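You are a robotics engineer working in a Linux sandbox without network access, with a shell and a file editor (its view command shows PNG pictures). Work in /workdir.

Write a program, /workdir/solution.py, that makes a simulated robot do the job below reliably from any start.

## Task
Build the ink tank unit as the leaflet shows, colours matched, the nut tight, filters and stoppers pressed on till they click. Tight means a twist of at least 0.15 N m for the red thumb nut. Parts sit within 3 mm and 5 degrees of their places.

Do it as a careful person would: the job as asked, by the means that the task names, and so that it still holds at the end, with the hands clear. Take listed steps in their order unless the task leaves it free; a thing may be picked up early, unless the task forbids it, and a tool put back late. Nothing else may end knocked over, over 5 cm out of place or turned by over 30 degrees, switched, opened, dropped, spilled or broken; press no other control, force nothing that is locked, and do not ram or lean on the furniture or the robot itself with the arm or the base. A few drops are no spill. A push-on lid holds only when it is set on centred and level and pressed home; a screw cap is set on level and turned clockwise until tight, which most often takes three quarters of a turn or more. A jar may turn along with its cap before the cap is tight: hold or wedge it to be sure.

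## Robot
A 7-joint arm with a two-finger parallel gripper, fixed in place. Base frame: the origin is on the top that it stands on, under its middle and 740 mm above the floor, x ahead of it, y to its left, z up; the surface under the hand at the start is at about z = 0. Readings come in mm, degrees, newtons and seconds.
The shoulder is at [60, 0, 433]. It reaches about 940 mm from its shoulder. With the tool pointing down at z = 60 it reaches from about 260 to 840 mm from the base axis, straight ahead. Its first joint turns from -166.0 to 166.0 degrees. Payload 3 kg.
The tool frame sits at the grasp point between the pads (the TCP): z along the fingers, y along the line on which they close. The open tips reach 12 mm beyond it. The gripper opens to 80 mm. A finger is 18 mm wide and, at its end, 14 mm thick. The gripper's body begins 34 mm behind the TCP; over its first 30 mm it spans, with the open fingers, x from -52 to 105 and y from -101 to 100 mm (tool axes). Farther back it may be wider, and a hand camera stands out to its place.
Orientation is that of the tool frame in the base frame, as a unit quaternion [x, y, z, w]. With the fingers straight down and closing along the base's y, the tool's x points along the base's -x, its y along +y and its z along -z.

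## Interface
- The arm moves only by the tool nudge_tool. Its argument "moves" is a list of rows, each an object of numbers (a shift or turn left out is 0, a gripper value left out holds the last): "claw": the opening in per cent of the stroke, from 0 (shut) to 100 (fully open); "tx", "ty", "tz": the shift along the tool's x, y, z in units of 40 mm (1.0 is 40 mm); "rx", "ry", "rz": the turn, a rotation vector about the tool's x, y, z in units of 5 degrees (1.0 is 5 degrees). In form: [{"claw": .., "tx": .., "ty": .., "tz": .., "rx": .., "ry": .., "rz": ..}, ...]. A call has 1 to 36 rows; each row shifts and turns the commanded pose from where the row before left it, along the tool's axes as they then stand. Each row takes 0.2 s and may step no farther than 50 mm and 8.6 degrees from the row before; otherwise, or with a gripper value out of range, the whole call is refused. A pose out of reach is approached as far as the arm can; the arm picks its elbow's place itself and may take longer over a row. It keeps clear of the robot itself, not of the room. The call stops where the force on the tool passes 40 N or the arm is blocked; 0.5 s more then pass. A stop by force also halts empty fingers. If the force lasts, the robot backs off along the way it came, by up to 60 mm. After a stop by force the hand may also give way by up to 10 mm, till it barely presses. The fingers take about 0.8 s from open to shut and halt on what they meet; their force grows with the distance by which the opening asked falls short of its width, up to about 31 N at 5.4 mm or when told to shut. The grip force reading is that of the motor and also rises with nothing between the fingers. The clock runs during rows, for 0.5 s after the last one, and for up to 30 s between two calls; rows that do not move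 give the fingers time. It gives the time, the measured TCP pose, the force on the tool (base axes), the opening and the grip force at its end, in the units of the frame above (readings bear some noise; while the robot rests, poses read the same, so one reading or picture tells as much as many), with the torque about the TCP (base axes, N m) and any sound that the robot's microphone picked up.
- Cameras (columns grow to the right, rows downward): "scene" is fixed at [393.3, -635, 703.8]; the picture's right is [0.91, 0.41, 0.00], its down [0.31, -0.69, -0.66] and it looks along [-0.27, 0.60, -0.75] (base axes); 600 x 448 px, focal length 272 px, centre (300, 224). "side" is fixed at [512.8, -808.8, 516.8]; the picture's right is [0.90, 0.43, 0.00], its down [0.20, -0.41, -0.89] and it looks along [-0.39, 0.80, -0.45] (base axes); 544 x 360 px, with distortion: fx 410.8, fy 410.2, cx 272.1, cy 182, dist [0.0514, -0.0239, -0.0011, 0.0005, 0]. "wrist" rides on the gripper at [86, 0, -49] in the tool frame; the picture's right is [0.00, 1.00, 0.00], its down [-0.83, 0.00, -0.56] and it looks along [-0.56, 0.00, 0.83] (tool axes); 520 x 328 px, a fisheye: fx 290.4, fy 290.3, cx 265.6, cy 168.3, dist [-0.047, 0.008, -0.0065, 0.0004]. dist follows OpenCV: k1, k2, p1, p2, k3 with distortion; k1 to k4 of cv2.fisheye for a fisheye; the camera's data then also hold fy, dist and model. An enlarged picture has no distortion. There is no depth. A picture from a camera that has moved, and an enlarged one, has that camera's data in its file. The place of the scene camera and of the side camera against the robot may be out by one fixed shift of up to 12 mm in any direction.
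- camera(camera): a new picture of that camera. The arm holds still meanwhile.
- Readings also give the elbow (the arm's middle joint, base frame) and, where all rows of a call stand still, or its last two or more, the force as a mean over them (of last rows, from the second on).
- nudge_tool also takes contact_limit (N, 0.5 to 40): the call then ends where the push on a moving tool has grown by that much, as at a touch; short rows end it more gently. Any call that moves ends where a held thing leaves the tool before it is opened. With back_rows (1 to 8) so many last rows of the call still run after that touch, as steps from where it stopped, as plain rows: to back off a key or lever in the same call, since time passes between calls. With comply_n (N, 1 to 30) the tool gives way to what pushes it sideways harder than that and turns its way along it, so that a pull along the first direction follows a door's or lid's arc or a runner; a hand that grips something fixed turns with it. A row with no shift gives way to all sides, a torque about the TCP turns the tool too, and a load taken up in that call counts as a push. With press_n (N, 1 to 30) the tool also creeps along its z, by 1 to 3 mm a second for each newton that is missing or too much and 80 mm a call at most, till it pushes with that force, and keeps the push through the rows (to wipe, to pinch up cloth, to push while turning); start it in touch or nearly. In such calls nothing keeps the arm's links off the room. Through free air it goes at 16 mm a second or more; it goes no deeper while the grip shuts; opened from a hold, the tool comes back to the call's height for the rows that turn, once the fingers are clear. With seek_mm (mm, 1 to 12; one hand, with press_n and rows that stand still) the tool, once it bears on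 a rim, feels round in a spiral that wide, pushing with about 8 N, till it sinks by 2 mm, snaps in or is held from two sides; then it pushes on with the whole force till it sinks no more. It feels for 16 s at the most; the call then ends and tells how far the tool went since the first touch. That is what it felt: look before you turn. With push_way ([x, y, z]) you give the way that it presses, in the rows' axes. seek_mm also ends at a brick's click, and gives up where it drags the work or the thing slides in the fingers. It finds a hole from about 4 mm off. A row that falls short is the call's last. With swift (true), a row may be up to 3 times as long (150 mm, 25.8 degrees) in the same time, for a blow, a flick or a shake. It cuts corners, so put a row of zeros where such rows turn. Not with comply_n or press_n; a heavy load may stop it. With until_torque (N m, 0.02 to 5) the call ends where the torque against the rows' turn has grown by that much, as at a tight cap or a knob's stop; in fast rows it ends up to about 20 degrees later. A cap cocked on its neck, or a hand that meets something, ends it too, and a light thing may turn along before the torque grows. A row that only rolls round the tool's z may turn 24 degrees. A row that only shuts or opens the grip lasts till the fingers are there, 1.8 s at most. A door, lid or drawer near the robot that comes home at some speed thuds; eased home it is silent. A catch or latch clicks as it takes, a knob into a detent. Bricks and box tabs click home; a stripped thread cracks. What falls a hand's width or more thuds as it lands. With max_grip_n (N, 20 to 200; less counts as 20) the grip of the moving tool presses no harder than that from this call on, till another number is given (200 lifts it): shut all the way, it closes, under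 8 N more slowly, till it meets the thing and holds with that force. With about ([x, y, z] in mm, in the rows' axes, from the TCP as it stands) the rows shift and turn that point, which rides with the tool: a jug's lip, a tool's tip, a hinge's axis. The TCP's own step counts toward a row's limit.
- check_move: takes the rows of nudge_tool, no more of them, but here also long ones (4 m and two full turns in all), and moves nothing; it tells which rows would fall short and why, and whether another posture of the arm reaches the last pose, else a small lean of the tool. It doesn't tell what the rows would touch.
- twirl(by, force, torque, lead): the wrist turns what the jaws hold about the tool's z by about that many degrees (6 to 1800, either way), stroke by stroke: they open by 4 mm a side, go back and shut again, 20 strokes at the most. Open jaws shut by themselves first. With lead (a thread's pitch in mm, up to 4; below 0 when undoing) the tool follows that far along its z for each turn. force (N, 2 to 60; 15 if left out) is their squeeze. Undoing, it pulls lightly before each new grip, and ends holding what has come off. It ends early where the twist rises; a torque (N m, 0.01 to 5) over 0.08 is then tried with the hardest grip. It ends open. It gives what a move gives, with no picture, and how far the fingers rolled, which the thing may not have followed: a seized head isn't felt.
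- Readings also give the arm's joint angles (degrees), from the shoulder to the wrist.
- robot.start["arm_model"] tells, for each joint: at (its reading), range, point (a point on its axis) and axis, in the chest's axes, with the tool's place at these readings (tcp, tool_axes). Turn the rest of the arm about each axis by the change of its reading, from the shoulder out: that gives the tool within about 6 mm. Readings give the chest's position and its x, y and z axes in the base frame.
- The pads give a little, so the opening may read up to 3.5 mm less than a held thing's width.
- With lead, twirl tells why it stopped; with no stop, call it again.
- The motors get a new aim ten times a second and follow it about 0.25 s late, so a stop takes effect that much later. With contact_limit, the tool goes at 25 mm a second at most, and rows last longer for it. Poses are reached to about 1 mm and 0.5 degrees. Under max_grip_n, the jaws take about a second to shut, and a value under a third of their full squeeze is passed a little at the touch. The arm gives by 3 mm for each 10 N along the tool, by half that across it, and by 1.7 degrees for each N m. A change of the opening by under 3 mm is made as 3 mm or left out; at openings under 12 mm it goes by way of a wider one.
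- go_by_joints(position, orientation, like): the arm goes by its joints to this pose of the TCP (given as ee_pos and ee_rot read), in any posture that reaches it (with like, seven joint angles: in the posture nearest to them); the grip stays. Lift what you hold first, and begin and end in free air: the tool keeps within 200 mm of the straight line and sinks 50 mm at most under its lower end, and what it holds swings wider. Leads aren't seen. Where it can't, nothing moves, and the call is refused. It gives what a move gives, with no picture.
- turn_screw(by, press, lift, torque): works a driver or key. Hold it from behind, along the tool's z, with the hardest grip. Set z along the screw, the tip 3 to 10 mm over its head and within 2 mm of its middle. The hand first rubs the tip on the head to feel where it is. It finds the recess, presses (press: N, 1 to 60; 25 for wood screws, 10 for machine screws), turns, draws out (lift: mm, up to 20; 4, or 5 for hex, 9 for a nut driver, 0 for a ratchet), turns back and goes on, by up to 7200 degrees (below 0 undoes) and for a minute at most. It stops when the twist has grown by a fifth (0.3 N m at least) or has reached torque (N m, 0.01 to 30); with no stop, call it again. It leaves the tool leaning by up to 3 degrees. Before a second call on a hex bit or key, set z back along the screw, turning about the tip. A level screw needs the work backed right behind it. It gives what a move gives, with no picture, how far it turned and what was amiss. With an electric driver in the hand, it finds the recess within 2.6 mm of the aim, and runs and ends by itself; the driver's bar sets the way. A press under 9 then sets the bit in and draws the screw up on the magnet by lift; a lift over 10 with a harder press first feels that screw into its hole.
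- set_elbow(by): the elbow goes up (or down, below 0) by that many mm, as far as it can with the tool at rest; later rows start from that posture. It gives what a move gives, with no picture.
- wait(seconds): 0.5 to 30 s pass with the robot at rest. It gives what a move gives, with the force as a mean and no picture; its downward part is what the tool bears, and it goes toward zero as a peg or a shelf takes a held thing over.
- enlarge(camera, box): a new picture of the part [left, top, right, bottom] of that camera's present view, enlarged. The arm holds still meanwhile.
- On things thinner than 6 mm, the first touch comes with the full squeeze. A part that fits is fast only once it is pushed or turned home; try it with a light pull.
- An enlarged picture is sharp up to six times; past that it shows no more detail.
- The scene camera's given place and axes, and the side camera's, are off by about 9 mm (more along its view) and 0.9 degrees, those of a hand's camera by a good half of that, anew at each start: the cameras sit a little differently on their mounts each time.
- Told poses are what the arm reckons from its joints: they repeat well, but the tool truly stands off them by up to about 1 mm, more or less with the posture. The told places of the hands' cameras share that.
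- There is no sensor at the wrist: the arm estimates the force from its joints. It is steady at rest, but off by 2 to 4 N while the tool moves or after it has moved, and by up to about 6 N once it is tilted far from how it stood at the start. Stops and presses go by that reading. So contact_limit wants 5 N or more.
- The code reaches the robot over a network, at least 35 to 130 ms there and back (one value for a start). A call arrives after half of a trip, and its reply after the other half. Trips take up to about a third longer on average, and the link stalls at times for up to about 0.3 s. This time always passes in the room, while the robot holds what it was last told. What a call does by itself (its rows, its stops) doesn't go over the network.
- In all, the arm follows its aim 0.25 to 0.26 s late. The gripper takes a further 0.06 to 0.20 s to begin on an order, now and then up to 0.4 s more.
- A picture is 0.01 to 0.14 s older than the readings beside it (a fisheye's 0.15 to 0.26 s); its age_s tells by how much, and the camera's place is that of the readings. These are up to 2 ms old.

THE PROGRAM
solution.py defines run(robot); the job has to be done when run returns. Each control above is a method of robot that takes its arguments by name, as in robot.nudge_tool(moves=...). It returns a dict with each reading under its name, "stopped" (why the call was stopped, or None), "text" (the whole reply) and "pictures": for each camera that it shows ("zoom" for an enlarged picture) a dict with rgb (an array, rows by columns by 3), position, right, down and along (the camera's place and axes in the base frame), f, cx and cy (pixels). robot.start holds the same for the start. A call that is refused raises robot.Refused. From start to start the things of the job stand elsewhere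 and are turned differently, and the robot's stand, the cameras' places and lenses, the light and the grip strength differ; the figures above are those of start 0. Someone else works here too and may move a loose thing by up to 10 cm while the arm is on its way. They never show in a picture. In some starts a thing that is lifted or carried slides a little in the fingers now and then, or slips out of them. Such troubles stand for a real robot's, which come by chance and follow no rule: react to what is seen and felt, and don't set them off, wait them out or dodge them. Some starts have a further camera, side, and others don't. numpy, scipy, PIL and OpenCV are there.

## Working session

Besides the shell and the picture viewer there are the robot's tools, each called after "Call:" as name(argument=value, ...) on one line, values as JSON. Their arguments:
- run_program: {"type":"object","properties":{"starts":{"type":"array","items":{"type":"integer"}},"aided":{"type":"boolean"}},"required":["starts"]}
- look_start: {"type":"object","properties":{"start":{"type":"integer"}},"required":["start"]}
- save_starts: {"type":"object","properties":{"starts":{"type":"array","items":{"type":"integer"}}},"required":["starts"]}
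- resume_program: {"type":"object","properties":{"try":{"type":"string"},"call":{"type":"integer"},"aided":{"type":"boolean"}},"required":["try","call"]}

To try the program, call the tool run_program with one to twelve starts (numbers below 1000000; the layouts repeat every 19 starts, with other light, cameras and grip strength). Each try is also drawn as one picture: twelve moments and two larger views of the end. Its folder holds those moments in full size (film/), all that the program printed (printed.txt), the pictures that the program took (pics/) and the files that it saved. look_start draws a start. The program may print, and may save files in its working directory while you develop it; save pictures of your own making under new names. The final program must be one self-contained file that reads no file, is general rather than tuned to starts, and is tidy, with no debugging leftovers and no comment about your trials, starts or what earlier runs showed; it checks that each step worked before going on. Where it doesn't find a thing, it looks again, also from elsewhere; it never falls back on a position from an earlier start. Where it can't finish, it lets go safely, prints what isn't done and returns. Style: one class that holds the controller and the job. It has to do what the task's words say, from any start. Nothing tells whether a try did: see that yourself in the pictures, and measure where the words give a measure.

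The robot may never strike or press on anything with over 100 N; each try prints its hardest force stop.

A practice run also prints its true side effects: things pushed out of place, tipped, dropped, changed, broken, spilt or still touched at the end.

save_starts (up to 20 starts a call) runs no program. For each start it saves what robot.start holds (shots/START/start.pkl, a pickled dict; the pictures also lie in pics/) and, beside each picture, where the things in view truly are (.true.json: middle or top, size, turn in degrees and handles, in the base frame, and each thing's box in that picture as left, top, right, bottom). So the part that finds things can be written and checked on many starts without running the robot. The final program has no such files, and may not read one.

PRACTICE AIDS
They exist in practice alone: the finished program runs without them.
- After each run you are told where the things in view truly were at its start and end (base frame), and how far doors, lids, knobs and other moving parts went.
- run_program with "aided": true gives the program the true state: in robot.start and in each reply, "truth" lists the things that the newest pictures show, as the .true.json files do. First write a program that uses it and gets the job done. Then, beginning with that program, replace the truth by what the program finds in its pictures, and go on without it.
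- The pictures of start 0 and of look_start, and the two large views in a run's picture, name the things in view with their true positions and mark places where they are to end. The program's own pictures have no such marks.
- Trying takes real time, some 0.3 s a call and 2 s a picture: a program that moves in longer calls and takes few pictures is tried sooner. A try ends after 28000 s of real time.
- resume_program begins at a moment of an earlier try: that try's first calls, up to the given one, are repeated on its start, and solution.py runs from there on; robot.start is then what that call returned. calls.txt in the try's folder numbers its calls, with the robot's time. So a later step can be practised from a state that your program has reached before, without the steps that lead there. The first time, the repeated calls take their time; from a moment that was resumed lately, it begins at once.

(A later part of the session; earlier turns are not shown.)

```bash
cd /workdir; ./mk.sh; awk 'length>120' solution.py | wc -l; cat src/a_head.py src/b_shapes.py
```

```text
0
"""Builds the ink tank unit: tanks, clamp bar, thumb nut, air filters, stoppers.

Lengths are in mm, angles in degrees, poses are 4 x 4 matrices in the base frame.
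"""
from contextlib import suppress
from functools import lru_cache
from itertools import chain, compress, islice, product
from types import SimpleNamespace

import cv2
import numpy as np
from scipy.spatial import ConvexHull
from scipy.spatial.transform import Rotation

COLOURS = ("cyan", "magenta", "yellow", "black")
HUES = {"magenta": -4.0, "red": 38.0, "wood": 66.0, "lit wood": 66.0, "yellow": 85.0, "cyan": 217.0}

# The unit, in the holder's frame: x along the row of bays, y to the back, z up from the table.
BAY_X = dict(zip(COLOURS, (-77.8, -32.0, 32.0, 77.8)))
BAY_HALF, BAY_WALL, BAY_FLOOR, BAY_RIM = (20.5, 25.6), (2.5, 2.9), 10.0, 33.5
POST_TOP, STUD_TOP, THREAD_PITCH = 80.5, 105.0, 1.0
TANK_HALF, TANK_HEIGHT, TANK_ROUND, PORT_HEIGHT = (20.0, 25.0), 75.0, 2.0, 8.0
PORT_Y = {"stopper": -16.0, "filter": 16.0}
BAR_HALF, BAR_HOLE = (100.0, 6.5, 5.0), 3.7
LEAFLET_WIDTH, LEAFLET_RUN, LEAFLET_TOP, LEAFLET_DEPTH = 420.0, 135.0, 265.0, 193.0
TABLE, CUPBOARD = 0.3, 760.0

# The trays: the tanks' tray has two rests for the bar, the fittings' rack has rings and pegs (radius, top, y).
TRAY_HALF, TRAY_RIM, TRAY_FLOOR, RIM_TOP, WOOD_TOP = (144.8, 154.8), 4.6, 6.3, 10.3, 14.3
BAR_RESTS, REST_HALF = ((-20.0, 40.0), (-20.0, -80.0)), (18.0, 5.0)
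RACK_ROWS, RACK_X = ((10.0, WOOD_TOP, -100.0), (2.5, 12.3, -35.0)), (-90.0, -30.0, 30.0, 90.0)

# Turned parts, from their lower end up: radius, foot, top, chamfer at the foot and at the top.
TURNED = {
    "stopper": ((4.7, 0.0, 6.5, 1.2, 0.0), (8.0, 6.5, 19.5, 0.3, 1.5)),
    "filter": ((6.2, 0.0, 9.0, 0.5, 0.0), (8.5, 9.0, 19.0, 1.0, 1.0), (2.8, 19.0, 25.0, 0.0, 0.3)),
    "nut": ((12.3, 0.0, 15.0, 0.6, 0.6),),
}
MIDDLE = {"stopper": 11.0, "filter": 13.0, "nut": 7.5, "tank": 37.5, "holder": 15.0,
          "bar": 0.0, "leaflet": 0.0, "fingers": 0.0, "tray": 10.0, "rack": 10.0}

# For the search in pictures: its steps for each kind of thing, and the points that it goes by if not the middle.
GRAIN = {"stopper": 2.0, "filter": 2.0, "nut": 2.5, "bar": 3.0, "holder": 3.0, "tank": 4.0,
         "leaflet": 10.0, "fingers": 1.5, "tray": 3.0, "rack": 3.0}
YAW_STEP = {"bar": 3, "leaflet": 3, "holder": 4, "tank": 15}
ANCHOR = {"holder": (BAY_X["magenta"], -36.0, 9.8), "leaflet": (0.0, 0.0, 0.0)}

# For a close look at each kind of thing: the camera's distance and the picture's span.
CLOSE_UP = {"stopper": (210, 90), "filter": (210, 90), "nut": (210, 90), "tank": (250, 170), "bar": (270, 270),
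            "holder": (300, 290)}
# The share of an outline that must show for a thing to count as seen.
SEEN = 0.5
# How a thing may rest: as it was laid out, also fallen over, or leaning steeply on something.
LAID_OUT, FALLEN, LEANING = range(3)

# For each kind of part: the heights along it at which the pads may take it, how far above its seat
# it first meets the unit, and the height above its seat from which it is sighted in.
GRIP_AT = {"stopper": (13, 15, 17, 19), "filter": (14, 16, 18, 20), "nut": (11.3,), "tank": (66, 71), "bar": (1,)}
ENTRY = {"stopper": 6.5, "filter": 8.0, "nut": 10.0, "tank": 23.5, "bar": 20.0}
HOVER = {"stopper": 35.0, "filter": 35.0, "nut": 40.0, "tank": 100.0, "bar": 55.0}

# Where the whole unit is taken to slide it: the bays' cross walls, else the stud or the nut (width, heights).
WALL_X, STUD_HANDLE, NUT_HANDLE = (54.9, 99.5), (6.0, (97, 105, 109)), (26.0, (106, 109))
# How far a tray may be slid from its place to make room for the hand.
TRAY_PLAY = 38.0

# Pushes in newtons, and the nut's twist in newton metres.
TOUCH, SLIDE, DRAG, TIGHT = 7.0, 25.0, 5.0, 0.25
PRESS = {"stopper": 28.0, "filter": 28.0, "nut": 6.0, "tank": 12.0, "bar": 10.0}

# How many goes a part gets (one that ends in a slip counts a fifth), and how many may fail in a row.
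MOST_TRIES, MOST_TROUBLES = 12, 25

# The hand, in the tool's frame.
PAD_Z, PAD_HALF, FINGER_TIP, CAMERA_SLANT = 3.3, (8.7, 8.0), 11.8, 34.0
PITCHES = (-26, -14, 0, 14, 28, 38, 44, 48, 52)
SLACK, RELEASE, APPROACH, SIGHT_GAP = 8.0, 4.0, 40.0, 40.0


def pose(shift=(0, 0, 0), turn=(0, 0, 0)):
    """A pose from a shift and a rotation vector."""
    matrix = np.eye(4)
    matrix[:3, :3] = Rotation.from_rotvec(turn, degrees=True).as_matrix()
    matrix[:3, 3] = shift
    return matrix


def turn_of(matrix):
    """The rotation vector of a pose or of a stack of poses."""
    return Rotation.from_matrix(matrix[..., :3, :3]).as_rotvec(degrees=True)


def carry(matrix, points):
    """Points given in a pose's frame, in the frame that the pose is given in."""
    return np.asarray(points, float) @ matrix[:3, :3].T + matrix[:3, 3]


def unit(vector):
    vector = np.asarray(vector, float)
    return vector / (np.linalg.norm(vector, axis=-1, keepdims=True) + 1e-12)


def heading(vector):
    return np.degrees(np.arctan2(vector[1], vector[0]))


def raised(matrix, by):
    return pose((0, 0, by)) @ matrix


def backed(tool, by):
    return tool @ pose((0, 0, -by))


def lean_of(grip):
    """How far from straight down the tool points when the part that it holds stands upright."""
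    return np.degrees(np.arccos(np.clip(-grip[2, 2], -1, 1)))


def swung(matrix, start, end, about):
    """The pose turned about a point by the least turn that takes one direction to another."""
    axis = np.cross(start, end)
    angle = np.degrees(np.arctan2(np.linalg.norm(axis), np.dot(start, end)))
    return pose(about, angle * unit(axis)) @ pose(-np.asarray(about)) @ matrix


def spun(matrix, step):
    """The pose turned about its own z by all multiples of the step."""
    return np.array([matrix @ pose(turn=(0, 0, angle)) for angle in range(0, 360, step)])


def hand_pose(place, yaw, pitch=0.0, roll=0.0):
    """The tool pointing down, its camera trailing the heading yaw; pitch raises the camera, roll tips it aside."""
    return pose(place, (0, 0, yaw)) @ pose(turn=(roll, 0, 0)) @ pose(turn=(0, 180 + pitch, 0))


def last_of(clear):
    """The number of the last step before the first one that isn't clear."""
    return np.argmin(np.append(clear, False)) - 1


def on_tray(frame, point, margin=0.0):
    return np.all(np.abs(carry(np.linalg.inv(frame), point)[:2]) < np.add(TRAY_HALF, margin))


def turns(axis, angles):
    """Rotation matrices about one axis, for an array of angles."""
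    skew, angles = np.cross(np.eye(3), axis), np.radians(angles)[..., None, None]
    return np.eye(3) + np.sin(angles) * skew + (1 - np.cos(angles)) * (skew @ skew)


def turned(matrices, vectors):
    return (matrices @ np.asarray(vectors)[..., None])[..., 0]


def angle_about(axis, start, end):
    """The turn about the axis that takes start towards end."""
    return np.degrees(np.arctan2(np.cross(start, end) @ axis, np.sum(start * end, -1) - (start @ axis) * (end @ axis)))


def two_angles(outer, inner, start, end, branch):
    """The turns about two square axes that take start to end (nan: none); branch is 1 or -1."""
    a, b = (end @ outer)[..., None], (start @ inner)[..., None]
    left = np.sum(start * start, -1, keepdims=True) - a * a - b * b
    c = branch * np.sqrt(np.where(left < -0.01, np.nan, np.abs(left)))
    between = a * outer + b * inner + c * np.cross(outer, inner)
    return angle_about(outer, between, end), angle_about(inner, start, between)


def box(low, high, frame=None, pad=0.0):
    """A box as its middle's pose and its half sizes."""
    low, high = np.array(low, float), np.array(high, float)
    middle = pose((low + high) / 2)
    return (middle if frame is None else frame @ middle), np.abs(high - low) / 2 + pad


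def drum(radius, foot, top, frame, pad=0.0, sides=8):
    """Boxes that together make a prism round a cylinder."""
    x, y = (radius + pad) * np.array((1, np.tan(np.pi / sides)))
    return [box((-x, -y, foot - pad), (x, y, top + pad), frame @ pose(turn=(0, 0, 360 * side / sides)))
            for side in range(sides // 2)]


def corners(boxes):
    signs = np.array([(x, y, z) for x in (-1, 1) for y in (-1, 1) for z in (-1, 1)])
    return np.vstack([carry(frame, signs * half) for frame, half in boxes])


def box_gaps(frames, halves, others, most=40.0):
    """Least gap, up to `most`, between each of N sets of moving boxes and the other boxes."""
    gaps = np.full(len(frames), most)
    if not others or not len(frames):
        return gaps
    if len(frames) > 32:
        return np.concatenate([box_gaps(part, halves, others, most) for part in np.array_split(frames, 2)])
    fixed, sizes = np.array([b[0] for b in others]), np.array([b[1] for b in others])
    spans = np.einsum("naij,aj->nai", np.abs(frames[..., :3, :3]), halves) + most
    extents = np.einsum("bij,bj->bi", np.abs(fixed[:, :3, :3]), sizes)
    middles = frames[..., :3, 3]
    near = np.all((fixed[:, :3, 3] - extents < (middles + spans).max(axis=(0, 1)))
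                  & (fixed[:, :3, 3] + extents > (middles - spans).min(axis=(0, 1))), axis=1)
    fixed, sizes, extents = fixed[near], sizes[near], extents[near]
    offset = middles[:, :, None] - fixed[:, :3, 3]
    n, a, b = np.nonzero(np.all(np.abs(offset) < spans[:, :, None] + extents, axis=3))
    offset = np.einsum("pji,pj->pi", fixed[b, :3, :3], offset[n, a, b])
    own = np.einsum("pji,pjk->pki", fixed[b, :3, :3], frames[n, a, :3, :3])
    square = np.broadcast_to(np.eye(3), own.shape)
    crossed = np.cross(square[:, :, None], own[:, None]).reshape(-1, 9, 3)
    axes = unit(np.concatenate([square, own, crossed], axis=1))
    apart = (np.abs(axes @ offset[..., None]) - np.abs(axes) @ sizes[b][..., None]
             - np.abs(axes @ own.transpose(0, 2, 1)) @ halves[a][..., None])[..., 0]
    apart[np.linalg.norm(axes, axis=2) < 0.5] = -np.inf
    np.minimum.at(gaps, n, apart.max(axis=1, initial=-np.inf))
    return gaps


def hidden(eye, points, boxes):
    """Which points lie in or behind one of the boxes, seen from the eye."""
    if len(points) > 500:
        return np.concatenate([hidden(eye, part, boxes) for part in np.array_split(points, 2)])
    frames, halves = np.array([b[0] for b in boxes]), np.array([b[1] for b in boxes])
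    start = np.einsum("bji,bj->bi", frames[:, :3, :3], eye - frames[:, :3, 3])[:, None]
    rays = (points - eye) @ frames[:, :3, :3] + 1e-9
    low, high = (-halves[:, None] - start) / rays, (halves[:, None] - start) / rays
    enter, leave = np.minimum(low, high).max(axis=2), np.maximum(low, high).min(axis=2)
    return np.any((0 < enter) & (enter < np.minimum(leave, 1)), axis=0)


def pierced(eye, points, planes, depth):
    """Which rays from the eye through the points enter a convex solid before `depth` times their length."""
    rates = (points - eye) @ planes[:, :3].T + 1e-9
    cuts = -(planes[:, :3] @ eye + planes[:, 3] + 0.1) / rates
    return np.where(rates < 0, cuts, 0).max(axis=1) < np.where(rates > 0, cuts, depth).min(axis=1).clip(max=depth)


def ring(radius, height, y=0.0):
    angles = np.radians(np.arange(0, 360, 15))
    return np.column_stack([radius * np.cos(angles), y + radius * np.sin(angles), np.full(24, height)])


@lru_cache(maxsize=None)
def skin_of(kind):
    """Points all over a turned part."""
    return np.vstack([ring(radius, height) for radius, foot, top, _, _ in TURNED[kind]
                      for height in np.linspace(foot, top, 9)])


def on_axis(heights):
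    return [(0, 0, height) for height in heights]


def solid(tone, points):
    """A convex piece of a thing that shows in a tone."""
    points = np.array(list(points), float)
    return SimpleNamespace(tone=tone, points=points, planes=np.unique(ConvexHull(points).equations.round(5), axis=0))


def patch(tone, points, facing):
    """A flat piece that shows from one side."""
    return SimpleNamespace(tone=tone, points=np.array(list(points), float), planes=None, facing=unit(facing))


def lathed(tone, radius, foot, top, lower=0.0, upper=0.0, y=0.0):
    return solid(tone, np.vstack([ring(radius - lower, foot, y), ring(radius, foot + lower, y),
                                  ring(radius, top - upper, y), ring(radius - upper, top, y)]))


def rounded(tone, half, height, radius):
    """A block with rounded edges."""
    signs = np.array(list(product((-1, 1), repeat=3)))
    core = signs * (np.array((*half, height / 2)) - radius) + (0, 0, height / 2)
    return solid(tone, (core[:, None] + signs[:, None] * radius * unit(signs[1:] > 0)).reshape(-1, 3))


def woodwork(kind):
    """A tray's wooden blocks, by two corners each, and its wooden cylinders, as x, y, radius and top."""
    (x, y), rests = TRAY_HALF, BAR_RESTS * (kind == "tray")
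    blocks = [((side * x, -y, 0), (side * (x - TRAY_RIM), y, RIM_TOP)) for side in (-1, 1)]
    blocks += [((-x, side * y, 0), (x, side * (y - TRAY_RIM), RIM_TOP)) for side in (-1, 1)]
    blocks += [((*np.subtract(rest, REST_HALF), 0), (*np.add(rest, REST_HALF), WOOD_TOP)) for rest in rests]
    return blocks, [(x, y, radius, top) for x in RACK_X * (kind == "rack") for radius, top, y in RACK_ROWS]


@lru_cache(maxsize=None)
def pieces(kind, colour):
    """What a thing looks like."""
    up, down, front = (0, 0, 1), (0, 0, -1), (0, -1, 0)
    if kind == "nut":
        return [lathed(colour, *TURNED[kind][0]), patch("dark", ring(3, 15), up), patch("dark", ring(3, 0), down)]
    if kind in TURNED:
        tones = ("white", colour, "white") if kind == "filter" else (colour, colour)
        return [lathed(tone, *part) for tone, part in zip(tones, TURNED[kind])]
    if kind == "bar":
        x, y, z = BAR_HALF
        if colour == "flanks":
            return [patch("white", product((0.5 - x, x - 0.5), [side * y], (0.1 - z, z - 0.1)), (0, side, 0))
                    for side in (-1, 1)]
        return [patch("white", product((0.5 - x, x - 0.5), (0.1 - y, y - 0.1), [z]), up),
                patch("dark", ring(BAR_HOLE, z), up)]
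    if kind == "fingers":
        x, back, tip, inner = 8.65, -4.5, 10.7, SIGHT_GAP / 2
        return [part for side in (-1, 1) for part in (
            patch("black", product([x], (side * inner, side * (inner + 9.33)), (back, tip)), (1, 0, 0)),
            patch("white", product([x], (side * (inner + 9.33), side * (inner + 14.2)), (back, tip)), (1, 0, 0)),
            patch("black", product((-x, x), (side * inner, side * (inner + 8.2)), [back]), (0, 0, -1)))]
    if colour == "wood":
        blocks, cylinders = woodwork(kind)
        tops = [product((low[0], high[0]), (low[1], high[1]), [high[2]]) for low, high in blocks]
        tops += [ring(radius, top, y) + (x, 0, 0) for x, y, radius, top in cylinders]
        return [patch("lit wood", points, up) for points in tops]
    if kind == "leaflet":
        edges = ((0, 2), (LEAFLET_RUN, LEAFLET_TOP))
        return [patch("white", [(side * LEAFLET_WIDTH / 2, *edge) for side in (-1, 1) for edge in edges],
                      (0, -LEAFLET_TOP, LEAFLET_RUN))]
    if kind == "tank":
        top, face = TANK_HEIGHT + PORT_HEIGHT, [(0.5 - half, half - 0.5) for half in TANK_HALF]
        return [rounded(colour, TANK_HALF, TANK_HEIGHT, TANK_ROUND),
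                patch("edge", product(*face, [TANK_HEIGHT - 0.5]), up), patch("edge", product(*face, [0.5]), down),
                lathed("edge", 7.5, TANK_HEIGHT, top, 0, 0.5, PORT_Y["stopper"]),
                lathed("edge", 3.0, TANK_HEIGHT, top, 0, 0.7, PORT_Y["filter"]),
                patch("dark", ring(4.9, top, PORT_Y["stopper"]), up),
                patch("white", product((-13, 13), [-TANK_HALF[1] - 0.1], (33, 68)), front)]
    x, y = np.add(BAY_HALF, BAY_WALL)
    found = [rounded("black", (115, 45), 9.2, 1.5),
             lathed("dark", 5, 8, POST_TOP), lathed("dark", 3, POST_TOP, STUD_TOP, 0, 1)]
    for side in (-1, 1):
        ends = side * (BAY_X["yellow"] - x), side * (BAY_X["black"] + x)
        found += [solid(None, product(ends, (-y, y), (8, BAY_RIM))),
                  patch("white", product(ends, (-y, y), [BAY_RIM]), up)]
    for tone, middle in BAY_X.items():
        mouth = product((middle - BAY_HALF[0], middle + BAY_HALF[0]), (-BAY_HALF[1], BAY_HALF[1]), [BAY_RIM])
        found.append(patch("dark", mouth, up))
        found.append(patch(tone, product((middle - 17, middle + 17), [-y - 0.2], (16, 29)), front))
        if tone in HUES:
            found.append(patch(tone, product((middle - 17, middle + 17), (-41, -30.7), [9.8]), up))
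    return found


def toppled(thing, frame):
    """Whether a thing is the bar and lies on its flank."""
    return thing.kind == "bar" and bool(abs(frame[2, 1]) > 0.7)


def guise(thing, frame):
    """What a thing shows by: its colour, but a stopper on its tank only by edges and a toppled bar by its flanks."""
    if thing.kind == "stopper" and thing.begun:
        return "edge"
    return "flanks" if toppled(thing, frame) else thing.colour


def chroma(logs):
    """The colour of pixels, given by the logarithms of red, green and blue, as complex numbers."""
    return logs @ np.array([0.707 + 0.408j, -0.707 + 0.408j, -0.816j], np.complex64)


def toned(logs, tone):
    """How strongly pixels show a tone."""
    if tone in HUES:
        along = chroma(logs) * np.exp(-1j * np.radians(HUES[tone])).astype(np.complex64)
        return 0.5 * (np.maximum(along.real - 2 * np.abs(along.imag), 0) + (tone == "lit wood") * toned(logs, "white"))
    return logs @ np.full(3, 1 / 3 if tone == "white" else -1 / 3, np.float32)


def eye_of(picture):
    """A picture's camera as a pose: x to the right, y down, z along the view."""
    eye = pose(picture["position"])
    eye[:3, :3] = Rotation.from_matrix(np.array([picture[key] for key in ("right", "down", "along")]).T).as_matrix()
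    return eye


def project(view, points):
    """Pixels and depths of points."""
    local = (points - view.eye[:3, 3]) @ view.eye[:3, :3]
    return view.centre + view.f * local[..., :2] / np.maximum(local[..., 2:], 1), local[..., 2]


def on_plane(view, pixels, height):
    """The points at a height that pixels show."""
    rays = (pixels - view.centre) @ view.eye[:3, :2].T + view.f * view.eye[:3, 2]
    return view.eye[:3, 3] + rays * (height - view.eye[2, 3]) / np.minimum(rays[..., 2:], -1)


def in_picture(view, pixels, margin=4):
    return np.all((pixels >= margin) & (pixels < np.array(view.logs.shape[1::-1]) - margin), axis=-1)


def outline(view, thing, frame, spacing):
    """Points on the contours that a thing shows at a pose: places, pixels, outward normals and tones."""
    eye, parts = carry(np.linalg.inv(frame), view.eye[:3, 3]), pieces(thing.kind, guise(thing, frame))
    places, normals, tones = [np.zeros((0, 3))], [np.zeros((0, 2))], []
    for part in parts:
        if part.tone is None or part.planes is None and unit(eye - part.points.mean(axis=0)) @ part.facing < 0.17:
            continue
        pixels, depths = project(view, carry(frame, part.points))
        if depths.min() < 2:
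            continue
        loop = cv2.convexHull(pixels.astype(np.float32), returnPoints=False)[:, 0]
        sides = part.points[np.roll(loop, -1)] - part.points[loop]
        lengths = np.linalg.norm(pixels[np.roll(loop, -1)] - pixels[loop], axis=1) * depths.mean() / view.f + 1e-9
        count = int(np.clip(lengths.sum() / spacing, 10, 150))
        along = (np.arange(count) + 0.5) / count * lengths.sum()
        side = np.searchsorted(np.cumsum(lengths), along)
        share = 1 - (np.cumsum(lengths)[side] - along) / lengths[side]
        points = part.points[loop[side]] + sides[side] * share[:, None]
        keep = np.ones(count, bool)
        for other in parts:
            if other is not part and other.planes is not None:
                keep &= ~pierced(eye, points, other.planes, 9.0 if other.tone == part.tone in COLOURS else 1.0)
        places.append(carry(frame, points[keep]))
        normals.append(unit(pixels[np.roll(loop, -1)] - pixels[loop])[side[keep], ::-1] * (1, -1))
        tones += [part.tone] * keep.sum()
    places = np.vstack(places)
    return SimpleNamespace(places=places, pixels=project(view, places)[0], normals=np.vstack(normals),
                           tones=np.array(tones, str))


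def contrasts(view, contour, shifts, width):
    """How well the tones inside and outside a contour agree with the picture, for each shift of it (-1 to 1)."""
    total, weight = np.zeros(len(shifts), np.float32), 1e-6
    for tone in set(contour.tones):
        key = tone, int(round(2 * np.log2(width)))
        if key not in view.blurred:
            image = toned(view.logs, tone)
            if tone in ("black", "white"):
                image = image - 1.5 * np.maximum(np.abs(chroma(view.logs)) - 0.2, 0)
            image = cv2.GaussianBlur(image, (0, 0), width / 2.5)
            view.blurred[key] = np.pad(image, 1, constant_values=np.nan)
        image, some = view.blurred[key], contour.tones == tone
        sides = []
        for way in (-width, width):
            grid = (shifts[:, None] + contour.pixels[some] + way * contour.normals[some] + 1.5).astype(np.int32)
            sides.append(image[grid[..., 1].clip(0, image.shape[0] - 1), grid[..., 0].clip(0, image.shape[1] - 1)])
        step = np.nan_to_num(sides[0] - sides[1])
        step = np.abs(step) if tone == "edge" else step
        total += np.mean(step / (np.abs(step) + 0.1), axis=1) * np.sqrt(some.sum())
        weight += np.sqrt(some.sum())
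    return total / weight


def edges(view, contour, reach):
    """For each contour point, how far out along its normal the best edge of its tone lies, and how strong it is."""
    steps = np.arange(-np.ceil(reach) - 3, np.ceil(reach) + 3.1, 0.5)
    grid = contour.pixels[:, None] + steps[:, None] * contour.normals[:, None]
    sideways = contour.normals[:, None, ::-1] * (1.5, -1.5)
    logs = sum(cv2.remap(view.logs, (grid + way * sideways).astype(np.float32), None, cv2.INTER_LINEAR,
                         borderMode=cv2.BORDER_REPLICATE) for way in (-1, 0, 1)) / 3
    slopes, steps = np.zeros((len(grid), len(steps) - 4)), steps[2:-2]
    for tone in set(contour.tones):
        some = contour.tones == tone
        profile = toned(logs[some], tone)
        slope = profile[:, :-4] - profile[:, 4:]
        slopes[some] = slope if tone in HUES else np.maximum(slope, -slope if tone == "edge" else -0.4 * slope)
    peaks = np.where((slopes > 0.02) & (slopes >= np.roll(slopes, 1, 1)) & (slopes > np.roll(slopes, -1, 1)), slopes, 0)
    neutral = np.isin(contour.tones, ("black", "white"))
    peaks[neutral] *= np.abs(chroma(logs[neutral, :-4])) < 0.45
    each = np.arange(len(grid))
    best = np.argmax(np.sqrt(peaks) * np.exp(-0.5 * (steps / reach) ** 2) * (np.abs(steps) <= reach), axis=1)
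    changes = np.exp(logs[:, :-4]) - np.exp(logs[:, 4:])
    weights = np.maximum(np.sum(changes * changes[each, best][:, None], axis=2), 1e-6) ** 3
    weights *= np.abs(steps - steps[best, None]) <= 2.5
    return weights @ steps / weights.sum(axis=1), np.minimum(peaks[each, best] / 0.06, 1)


def best_of(fits):
    return max(fits, key=lambda fit: fit.evidence)
```

```bash
cd /workdir; cat src/c_motion.py src/d_look.py
```

```text
class InkUnitBuilder:
    """The controller (kinematics, planning, moves, sight) and the job."""

    def __init__(self, robot):
        self.robot = robot
        self.mishaps = (RuntimeError, ValueError, cv2.error, robot.Refused)
        names = [("holder", "holder", "magenta"), ("leaflet", "leaflet", None),
                 ("fittings tray", "rack", "wood"), ("tank tray", "tray", "wood")]
        names += [(f"{colour} tank", "tank", colour) for colour in COLOURS] + [("thumb nut", "nut", "red")]
        names += [(f"{colour} {kind}", kind, colour) for kind in ("filter", "stopper") for colour in COLOURS]
        self.things = {name: SimpleNamespace(name=name, kind=kind, colour=colour, pose=None, home=None, grip=None,
                                             width=None, doubt=5.0, tries=0, failed=[], begun=False, seated=False)
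                       for name, kind, colour in names + [("clamp bar", "bar", None)]}
        self.holder, self.leaflet = self.things["holder"], self.things["leaflet"]
        self.trays = [thing for thing in self.things.values() if thing.colour == "wood"]
        self.held, self.clicked, self.known_ground, self.refused = None, False, None, []
        self.note(robot.start)
        self.lens = robot.start["pictures"]["wrist"]
        self.camera = np.linalg.inv(self.tool) @ eye_of(self.lens)
        self.mount = np.zeros(6)
        model = robot.start["arm_model"]
        chest = np.array(robot.start["chest position"], float)
        self.zero, self.limits = np.array(model["at"]), np.array(model["range"])
        self.pivots, self.axes = np.array(model["point"]) + chest, unit(model["axis"])
        self.zero_tool = pose(np.array(model["tcp"]) + chest)
        self.zero_tool[:3, :3] = Rotation.from_matrix(np.array(model["tool_axes"]).T).as_matrix()

    def note(self, reply):
        """Keeps the readings of a reply. A hard knock or a loss ends whatever was being done."""
        self.tool = pose(reply["ee_pos"])
        self.tool[:3, :3] = Rotation.from_quat(reply["ee_rot"]).as_matrix()
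        self.joints = np.array(reply["joint angles"], float)
        self.gap = reply["finger_gap"]
        self.listen(str(reply.get("heard")))
        if "passed its limit" in str(reply.get("stopped")):
            self.holder.doubt = 5.0
        if any(words in str(reply.get("stopped")) for words in ("passed its limit", "left the tool")):
            raise RuntimeError(reply["stopped"].split(";")[0])
        return reply

    def listen(self, sounds):
        """A snap is a part that clicks home. A pop is one that comes loose again, which may be any near the hand."""
        if "snap" in sounds or "pop" in sounds:
            self.clicked = sounds.rfind("snap") > sounds.rfind("pop")
        for part in self.riders(self.holder) * ("pop" in sounds):
            if part.kind in PORT_Y and np.linalg.norm(self.middle(part) - self.tool[:3, 3]) < 70:
                part.seated = False

    # ------------------------------------------------------------------ kinematics

    def forward(self, joints):
        """Tool poses, joint pivots and joint axes for rows of joint angles."""
        moved = np.tile(np.eye(4), (len(joints), 1, 1))
        pivots, axes = [], []
        for angles, pivot, axis in zip((joints - self.zero).T, self.pivots, self.axes):
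            pivots.append(moved[:, :3, :3] @ pivot + moved[:, :3, 3])
            axes.append(moved[:, :3, :3] @ axis)
            step = np.tile(np.eye(4), (len(joints), 1, 1))
            step[:, :3, :3] = turns(axis, angles)
            step[:, :3, 3] = pivot - step[:, :3, :3] @ pivot
            moved = moved @ step
        return moved @ self.zero_tool, np.stack(pivots, 1), np.stack(axes, 1)

    def follow(self, goals, seeds):
        """Joint angles near the seeds for tool poses, and which of the poses they reach."""
        goals = np.array(goals)
        joints = np.array(np.broadcast_to(seeds, (len(goals), 7)), float)
        for _ in range(25):
            tools, pivots, axes = self.forward(joints)
            miss = np.hstack([(goals[:, :3, 3] - tools[:, :3, 3]) / 250,
                              np.radians(turn_of(goals @ np.linalg.inv(tools)))])
            if np.abs(miss).max() < 1e-4:
                break
            jacobian = np.concatenate([np.cross(axes, tools[:, None, :3, 3] - pivots) / 250, axes], 2)
            normal = jacobian.transpose(0, 2, 1) @ jacobian + 2e-4 * np.eye(6)
            step = np.degrees(jacobian @ np.linalg.solve(normal, miss[..., None]))[..., 0]
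            joints += step / np.maximum(1, np.abs(step).max(axis=1, keepdims=True) / 15)
            joints = np.clip(joints, self.limits[:, 0] + 1, self.limits[:, 1] - 1)
        return joints, np.linalg.norm(miss, axis=1) < 0.003

    def solutions(self, goals):
        """For each tool pose a row of postures that reach it, spread over the last joint's range, with costs."""
        shoulder, elbow, wrist, flange = self.pivots[[1, 3, 5, 6]]
        axes, moved = self.axes, (np.array(goals) @ np.linalg.inv(self.zero_tool))[:, None]
        roll = np.arange(self.limits[6, 0] + 8, self.limits[6, 1] - 7, 6.0) - self.zero[6]
        turn = moved[..., :3, :3] @ turns(axes[6], -roll)
        reach = turned(moved[..., :3, :3], flange) + moved[..., :3, 3] + turned(turn, wrist - flange) - shoulder
        fore, upper = wrist - elbow, shoulder - elbow
        cosine = ((fore @ fore + upper @ upper - np.sum(reach * reach, -1))
                  / (2 * np.linalg.norm(fore) * np.linalg.norm(upper)))
        folded = angle_about(axes[3], fore, upper)
        bend = folded - np.sign(folded) * np.degrees(np.arccos(np.where(np.abs(cosine) < 0.99, cosine, np.nan)))
        found = []
        for wrist_branch in (1, -1):
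            twist, tilt = two_angles(axes[4], axes[5], -turned(np.swapaxes(turn, -1, -2), reach),
                                     turned(turns(axes[3], -bend), upper) - fore, wrist_branch)
            rest = turn @ turns(axes[5], -tilt) @ turns(axes[4], -twist) @ turns(axes[3], -bend)
            for shoulder_branch in (1, -1):
                pan, lean = two_angles(axes[0], axes[1], axes[2], turned(rest, axes[2]), shoulder_branch)
                across = turned(turns(axes[1], -lean) @ turns(axes[0], -pan) @ rest, axes[1])
                swivel = angle_about(axes[2], axes[1], across)
                found.append(np.stack([pan, lean, swivel, bend, twist, tilt, roll + 0 * pan], -1))
        middle = self.limits.mean(axis=1)
        joints = (np.concatenate(found, 1) + self.zero - middle + 180) % 360 - 180 + middle
        room, aside = self.room(joints), np.abs(joints[..., 1] * np.sin(np.radians(joints[..., 2])))
        costs = (np.sum(12 / np.maximum(room, 1), -1) + (joints[..., 2] / 45) ** 2 + (joints[..., 4] / 90) ** 2
                 + (aside / 25) ** 2 + np.maximum(-joints[..., 1] - 20, 0) / 5
                 + np.maximum(np.abs(joints[..., 4]) - 90, 0) / 10)
        allowed = (room.min(axis=-1) > 3.5) & (np.abs(joints[..., 2]) < 85) & (joints[..., 1] > -35) & (aside < 45)
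        return joints, np.where(allowed, costs, np.inf)

    def room(self, joints):
        """How far joints are from their limits."""
        return np.minimum(joints - self.limits[:, 0], self.limits[:, 1] - joints)

    def postures(self, tools, boxes, starts=None):
        """The best posture at each tool pose, or at its start, from which the arm can come to it, and its cost."""
        low, costs = self.solutions(tools)
        high, high_costs = (low, costs) if starts is None else self.solutions(starts)
        costs = np.maximum(costs, high_costs) + np.nan_to_num(np.abs(high - low).max(axis=-1), nan=np.inf) ** 2 / 900
        for joints in self.refused:
            costs += 10 * (np.abs(high - joints)[..., :6].max(axis=-1) < 12)
        row, some = np.nonzero(costs < np.minimum(costs.min(axis=1, keepdims=True) + 2.5, 1e3))
        gaps = np.minimum(self.arm_clearance(low[row, some], boxes), self.arm_clearance(high[row, some], boxes))
        total = np.full(costs.shape, np.inf)
        total[row, some] = np.where(gaps > 0, costs[row, some] + 10 / np.maximum(gaps, 1), np.inf)
        return high[np.arange(len(high)), total.argmin(axis=1)], total.min(axis=1)

    # ------------------------------------------------------------------ clearance

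    @staticmethod
    def solids(kind, frame, pad=0.0):
        """The boxes that a thing of this kind fills; with the leaflet go the wall behind it and the cupboard above."""
        if kind in TURNED:
            return [b for radius, foot, top, _, _ in TURNED[kind] for b in drum(radius, foot, top, frame, pad)]
        if kind == "bar":
            return [box(-np.array(BAR_HALF), BAR_HALF, frame, pad)]
        if kind == "tank":
            (x, y), top = TANK_HALF, TANK_HEIGHT + PORT_HEIGHT
            return [box((-x, -y, 0), (x, y, TANK_HEIGHT), frame, pad),
                    box((-3, PORT_Y["filter"] - 3, TANK_HEIGHT), (3, PORT_Y["filter"] + 3, top), frame, pad),
                    *drum(7.5, TANK_HEIGHT, top, frame @ pose((0, PORT_Y["stopper"], 0)), pad)]
        if kind in ("tray", "rack"):
            blocks, cylinders = woodwork(kind)
            return [box(*block, frame, pad) for block in blocks] + [
                b for x, y, radius, top in cylinders for b in drum(radius, 0, top, frame @ pose((x, y, 0)), pad)]
        if kind == "holder":
            return [box((-115, -45, 0), (115, 45, BAY_FLOOR), frame, pad),
                    box((-101, -28.5, 0), (101, 28.5, BAY_RIM), frame, pad),
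                    box((-5, -5, 0), (5, 5, POST_TOP), frame, pad), box((-3, -3, 0), (3, 3, STUD_TOP), frame, pad)]
        slope = np.degrees(np.arctan2(LEAFLET_TOP, LEAFLET_RUN))
        half, length = LEAFLET_WIDTH / 2, np.hypot(LEAFLET_RUN, LEAFLET_TOP)
        return [box((-half, 0, -110), (half, length, 0), frame @ pose(turn=(slope, 0, 0)), pad + 6),
                box((-2000, LEAFLET_DEPTH - 20, -100), (2000, 1000, 2000), frame),
                box((-2000, LEAFLET_DEPTH - 400, CUPBOARD), (2000, 1000, 2000), frame)]

    def obstacles(self, *ignored):
        """The boxes of the robot's stand and of all things but the ignored and the held one."""
        column = pose(self.pivots[0] * (1, 1, 0))
        boxes = [box((-211, -141, 63), (146, 216, 101)), box((-100, -95, 100), (100, 95, 125)),
                 box((-220, 120, 100), (-120, 220, 1500)), *drum(125, 0, 62, pose()),
                 *drum(80, 100, 180, column, sides=20), *drum(94, 180, 490, column)]
        for thing in self.things.values():
            if thing.pose is not None and thing is not self.held and all(thing is not i for i in ignored):
                boxes += self.solids(thing.kind, thing.pose, thing.doubt)
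        return boxes

    def floors(self):
        """The boxes of the table and of the trays' floors."""
        return [box((-3000, -3000, -500), (3000, 3000, 0))] + [
            box((*np.negative(TRAY_HALF), -9), (*TRAY_HALF, TRAY_FLOOR - TABLE), tray.pose)
            for tray in self.trays if tray.pose is not None]

    def floor_at(self, point):
        return TRAY_FLOOR if any(tray.pose is not None and on_tray(tray.pose, point) for tray in self.trays) else TABLE

    @staticmethod
    def hand_boxes(opening, closed=None):
        """The hand's boxes, with a margin on all but the fingers, which may sweep to `closed`."""
        inner, outer = (opening if closed is None else closed) / 2, opening / 2
        boxes = [box((-19, -101, -60), (19, 101, -34), pad=2), box((-26, -101, -80), (26, 101, -48), pad=2),
                 box((-32, -104, -140), (32, 104, -66), pad=3), box((-52, -18, -76), (-20, 18, -42), pad=2),
                 box((-17, -16, -26), (17, 16, 1), pose((86, 0, -49), (0, -34, 0)), 4),
                 box((20, -8, -100), (90, 8, -66), pad=3), box((-48, -48, -262), (48, 48, -100), pad=6)]
        for side in (1, -1):
            boxes += [box((-8.7, side * inner, -6), (8.7, side * (outer + 14.2), FINGER_TIP)),
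                      box((-9.5, side * (inner + 6), -14), (9.5, side * (outer + 19), -6)),
                      box((-10.5, side * (inner + 6), -34), (10.5, side * (outer + 26), -14))]
        return boxes

    def clearance(self, tools, boxes, opening, closed=None, load=(), most=25.0):
        """Least gap between the boxes and the hand with its load, for each tool pose."""
        parts = self.hand_boxes(opening, closed) + list(load)
        frames = np.reshape(tools, (-1, 1, 4, 4)) @ np.array([part[0] for part in parts])
        return box_gaps(frames, np.array([part[1] for part in parts]), boxes, most)

    def arm_clearance(self, joints, boxes):
        """Least gap between the boxes and the forearm, which bulges to one side at the wrist, for each posture."""
        _, pivots, axes = self.forward(joints)
        frames = np.tile(np.eye(4), (len(joints), 1, 1, 1))
        frames[:, 0, :3, :3] = np.stack([np.cross(axes[:, 5], axes[:, 4]), axes[:, 5], axes[:, 4]], 2)
        frames[:, 0, :3, 3] = pivots[:, 5] + 38 * axes[:, 5] - 75 * axes[:, 4]
        return box_gaps(frames, np.array([(52.0, 94.0, 126.0)]), boxes + self.floors(), 25.0)

    def load(self):
        """The held thing's boxes in the tool's frame."""
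        return self.solids(self.held.kind, self.held.grip, 1.0) if self.held else []

    # ------------------------------------------------------------------ moves

    def rows(self, goal, step=30.0, turn=6.0, start=None):
        """Rows that lead straight to the goal."""
        change = np.linalg.inv(self.tool if start is None else start) @ goal
        shift, twist = change[:3, 3], turn_of(change)
        count = int(np.ceil(max(np.linalg.norm(shift) / step, np.linalg.norm(twist) / turn, 1e-6)))
        rows = []
        for done in range(count):
            local = pose(turn=twist * done / count)[:3, :3].T @ shift
            values = np.concatenate([local / 40, twist / 5]) / count
            rows.append(dict(zip(("tx", "ty", "tz", "rx", "ry", "rz"), values.tolist())))
        return rows

    def nudge(self, rows, **options):
        for first in range(0, len(rows), 36):
            reply = self.note(self.robot.nudge_tool(moves=rows[first:first + 36], **options))
            if reply["stopped"]:
                break
        return reply

    def line(self, goal, step=30.0):
        """Goes straight to the goal. A second move makes up for what the arm had given under a push."""
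        for _ in range(2):
            if self.nudge(self.rows(goal, step))["stopped"]:
                break
            if np.linalg.norm(self.tool[:3, 3] - goal[:3, 3]) < 4:
                return
        raise RuntimeError("the arm was held up")

    def rest(self):
        self.note(self.robot.wait(seconds=0.5))

    def set_opening(self, opening):
        self.nudge([{"claw": float(np.clip(opening / 0.8, 0, 100))}])
        if self.held is None and self.gap > opening + 5:
            self.nudge([{"claw": min((self.gap + SLACK) / 0.8, 100)}])
            raise RuntimeError("something is between the fingers")

    def go(self, joints):
        if not self.travel(joints):
            self.refused.append(joints)
            raise RuntimeError("I find no clear way for the arm")

    def path_gaps(self, stations, boxes):
        """Gaps along straight joint moves through the stations."""
        path = []
        for first, second in zip(stations, stations[1:]):
            ends = self.forward(np.array([first, second]))[0][:, :3, 3]
            count = 3 + int(np.abs(second - first).max() / 6 + np.linalg.norm(ends[1] - ends[0]) / 20)
            path.append(np.linspace(first, second, count))
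        path = np.vstack(path)
        return np.minimum(self.clearance(self.forward(path)[0], boxes, self.gap, load=self.load()),
                          self.arm_clearance(path, boxes))

    def route(self, joints):
        """Stations of a clear way by the joints from here to there, or None.

        It tries ways over the top first; if none of them is clear, it bends the best one about.
        """
        boxes = self.obstacles() + self.floors()
        ends = np.array([self.joints, joints])
        tools = self.forward(ends)[0]
        ways = [[]]
        for out, height in product((0, 90), (150, 200, 260, 330, 400)):
            lifts = [pose((*out * unit(tool[:2, 3] - self.pivots[0, :2]), max(0.0, height - tool[2, 3]))) @ tool
                     for tool in tools]
            above, reached = self.follow(lifts, ends)
            for side in np.flatnonzero(~reached):
                lifts[side][:2, 3] = self.pivots[0, :2] + 450 * unit(lifts[side][:2, 3] - self.pivots[0, :2])
                above[side] = self.follow([lifts[side]], ends[side])[0][0]
            above = np.where(np.abs(above - ends)[:, :3].max(axis=1, keepdims=True) < 70, above, ends)
            between = np.array([0, -10, 0, 145, 0, 45, 0]) + above * (1, 0, 0, 0, 0, 0, 1)
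            between[:, 0] += above[:, 2]
            ways += [[above[0]], [above[1]], list(above), [above[0], between.mean(axis=0), above[1]],
                     [above[0], *between, above[1]]]
        best, best_gap, chance = None, -np.inf, np.random.default_rng(len(self.refused))

        def bent():
            for _ in range(200):
                if best_gap < 1:
                    way = np.array(best[1:-1] or [ends.mean(axis=0)])
                    way[chance.integers(len(way))] += chance.normal(0, 8, 7)
                    yield np.clip(way, self.limits[:, 0] + 2, self.limits[:, 1] - 2)

        for way in chain(ways, bent()):
            stations = [ends[0], *way, ends[1]]
            gaps = self.path_gaps(stations, boxes)
            count = np.arange(len(gaps))
            wanted = np.minimum(np.minimum(gaps[0] - 1 + 2 * count, gaps[-1] - 1 + 2 * count[::-1]), 25)
            if np.all(gaps >= wanted):
                return stations
            least = np.min(gaps - np.minimum(wanted, min(gaps[0], gaps[-1], 9) - 1.5))
            if least > best_gap:
                best, best_gap = stations, least
        return best if best_gap > 0 else None

    def hop(self, joints, halvings=3):
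        """One straight move by the joints, made in halves if it is refused. Tells whether it got there."""
        goal = self.forward(joints[None])[0][0]
        try:
            reply = self.note(self.robot.go_by_joints(
                position=goal[:3, 3].tolist(), like=joints.tolist(),
                orientation=Rotation.from_matrix(goal[:3, :3]).as_quat().tolist()))
        except self.robot.Refused:
            return halvings > 0 and all(self.hop(end, halvings - 1) for end in ((self.joints + joints) / 2, joints))
        if reply["stopped"]:
            raise RuntimeError("the arm was held up")
        return True

    def travel(self, joints):
        """Goes by the joints to a posture, round all known things. Tells whether it got there."""
        stations = self.route(joints)
        if stations is None:
            return False
        strides = (50, 50, 50, 50, 50, 50, 100 if self.held else 400)
        for first, second in zip(stations, stations[1:]):
            hops = int(np.ceil(np.max((np.abs(second - first) - 0.5) / strides)))
            if not all(self.hop(end) for end in np.linspace(first, second, hops + 1)[1:]):
                return False
        return True

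    # ------------------------------------------------------------------ pictures

    def look(self, target, span):
        """An enlarged picture from the hand's camera that covers `span` round the target."""
        self.rest()
        lens, local = self.lens, carry(np.linalg.inv(self.tool @ self.misfit() @ self.camera), target)
        angle = np.arctan2(np.linalg.norm(local[:2]), local[2])
        radius = lens["f"] * angle * (1 + np.dot(lens["dist"], angle ** np.arange(2, 9, 2)))
        size = np.array(lens["rgb"].shape[1::-1])
        half = np.clip(lens["f"] * np.arctan2(span / 2, np.linalg.norm(local)), size[0] / 12, size[1] / 2)
        middle = np.clip((lens["cx"], lens["cy"]) + radius * unit(local[:2]), half, size - half)
        window = [int(round(value)) for value in (*(middle - half), *(middle + half))]
        picture = self.robot.enlarge(camera="wrist", box=window)["pictures"]["zoom"]
        hand = [(self.tool @ frame, half + 1) for frame, half in self.hand_boxes(self.gap)[-6:] + self.load()]
        logs = np.log(cv2.GaussianBlur(picture["rgb"].astype(np.float32), (0, 0), 0.8) + 12)
        return self.settle_eye(SimpleNamespace(logs=logs, blurred={}, told=eye_of(picture), tool=self.tool, hand=hand,
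                                               f=picture["f"], centre=np.array((picture["cx"], picture["cy"])) - 0.5))

    def face(self, target, distance, slants, unlike=(), ignored=(), towards=None):
        """Takes the camera to a clear view of the target, at one of the slants from the vertical.

        Each slant comes with how far above the picture's middle the target is to lie; a held part hides the middle.
        It shuns the lines of sight of the views `unlike` and favours the heading `towards`. Tells whether it got there.
        """
        tools, eyes = [], []
        for yaw, (slant, aside) in product(range(0, 360, 20), slants):
            aside = 20 if self.held else aside
            tool = hand_pose((0, 0, 0), yaw, CAMERA_SLANT - slant - aside)
            eye = tool @ self.misfit() @ self.camera @ pose(turn=(aside, 0, 0))
            tools.append(pose(target - carry(eye, (0, 0, distance))) @ tool)
            eyes.append(target - distance * eye[:3, 2])
        tools, boxes = np.array(tools), self.obstacles()
        sights = unit(target - np.array(eyes))
        joints, costs = self.postures(tools, boxes)
        costs += np.abs(joints - self.joints) @ (2, 1, 1, 1, 1, 1, 0.5) / 100
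        costs[self.clearance(tools, boxes + self.floors(), self.gap, load=self.load()) < 15] = np.inf
        around = target + 10 * np.array([(0, 0, 0), (1, 0, 0), (-1, 0, 0), (0, 1, 0), (0, -1, 0)])
        screens = self.obstacles(*ignored)
        costs += [20 * hidden(eye, around, screens).mean() for eye in eyes]
        for view in unlike:
            apart = np.degrees(np.arccos(np.clip(sights @ unit(target - view.told[:3, 3]), -1, 1)))
            costs += np.maximum(45 - apart, 0) / 3
        if towards is not None:
            costs += 6 * (1 - unit(sights[:, :2]) @ unit(towards[:2]))
        if any(costs[index] < np.inf and self.travel(joints[index]) for index in np.argsort(costs)[:6]):
            return True
        flatter = [(slant + 10, aside) for slant, aside in slants if slant < 50]
        return bool(flatter) and self.face(target, distance + 15, flatter, unlike, ignored, towards)
```

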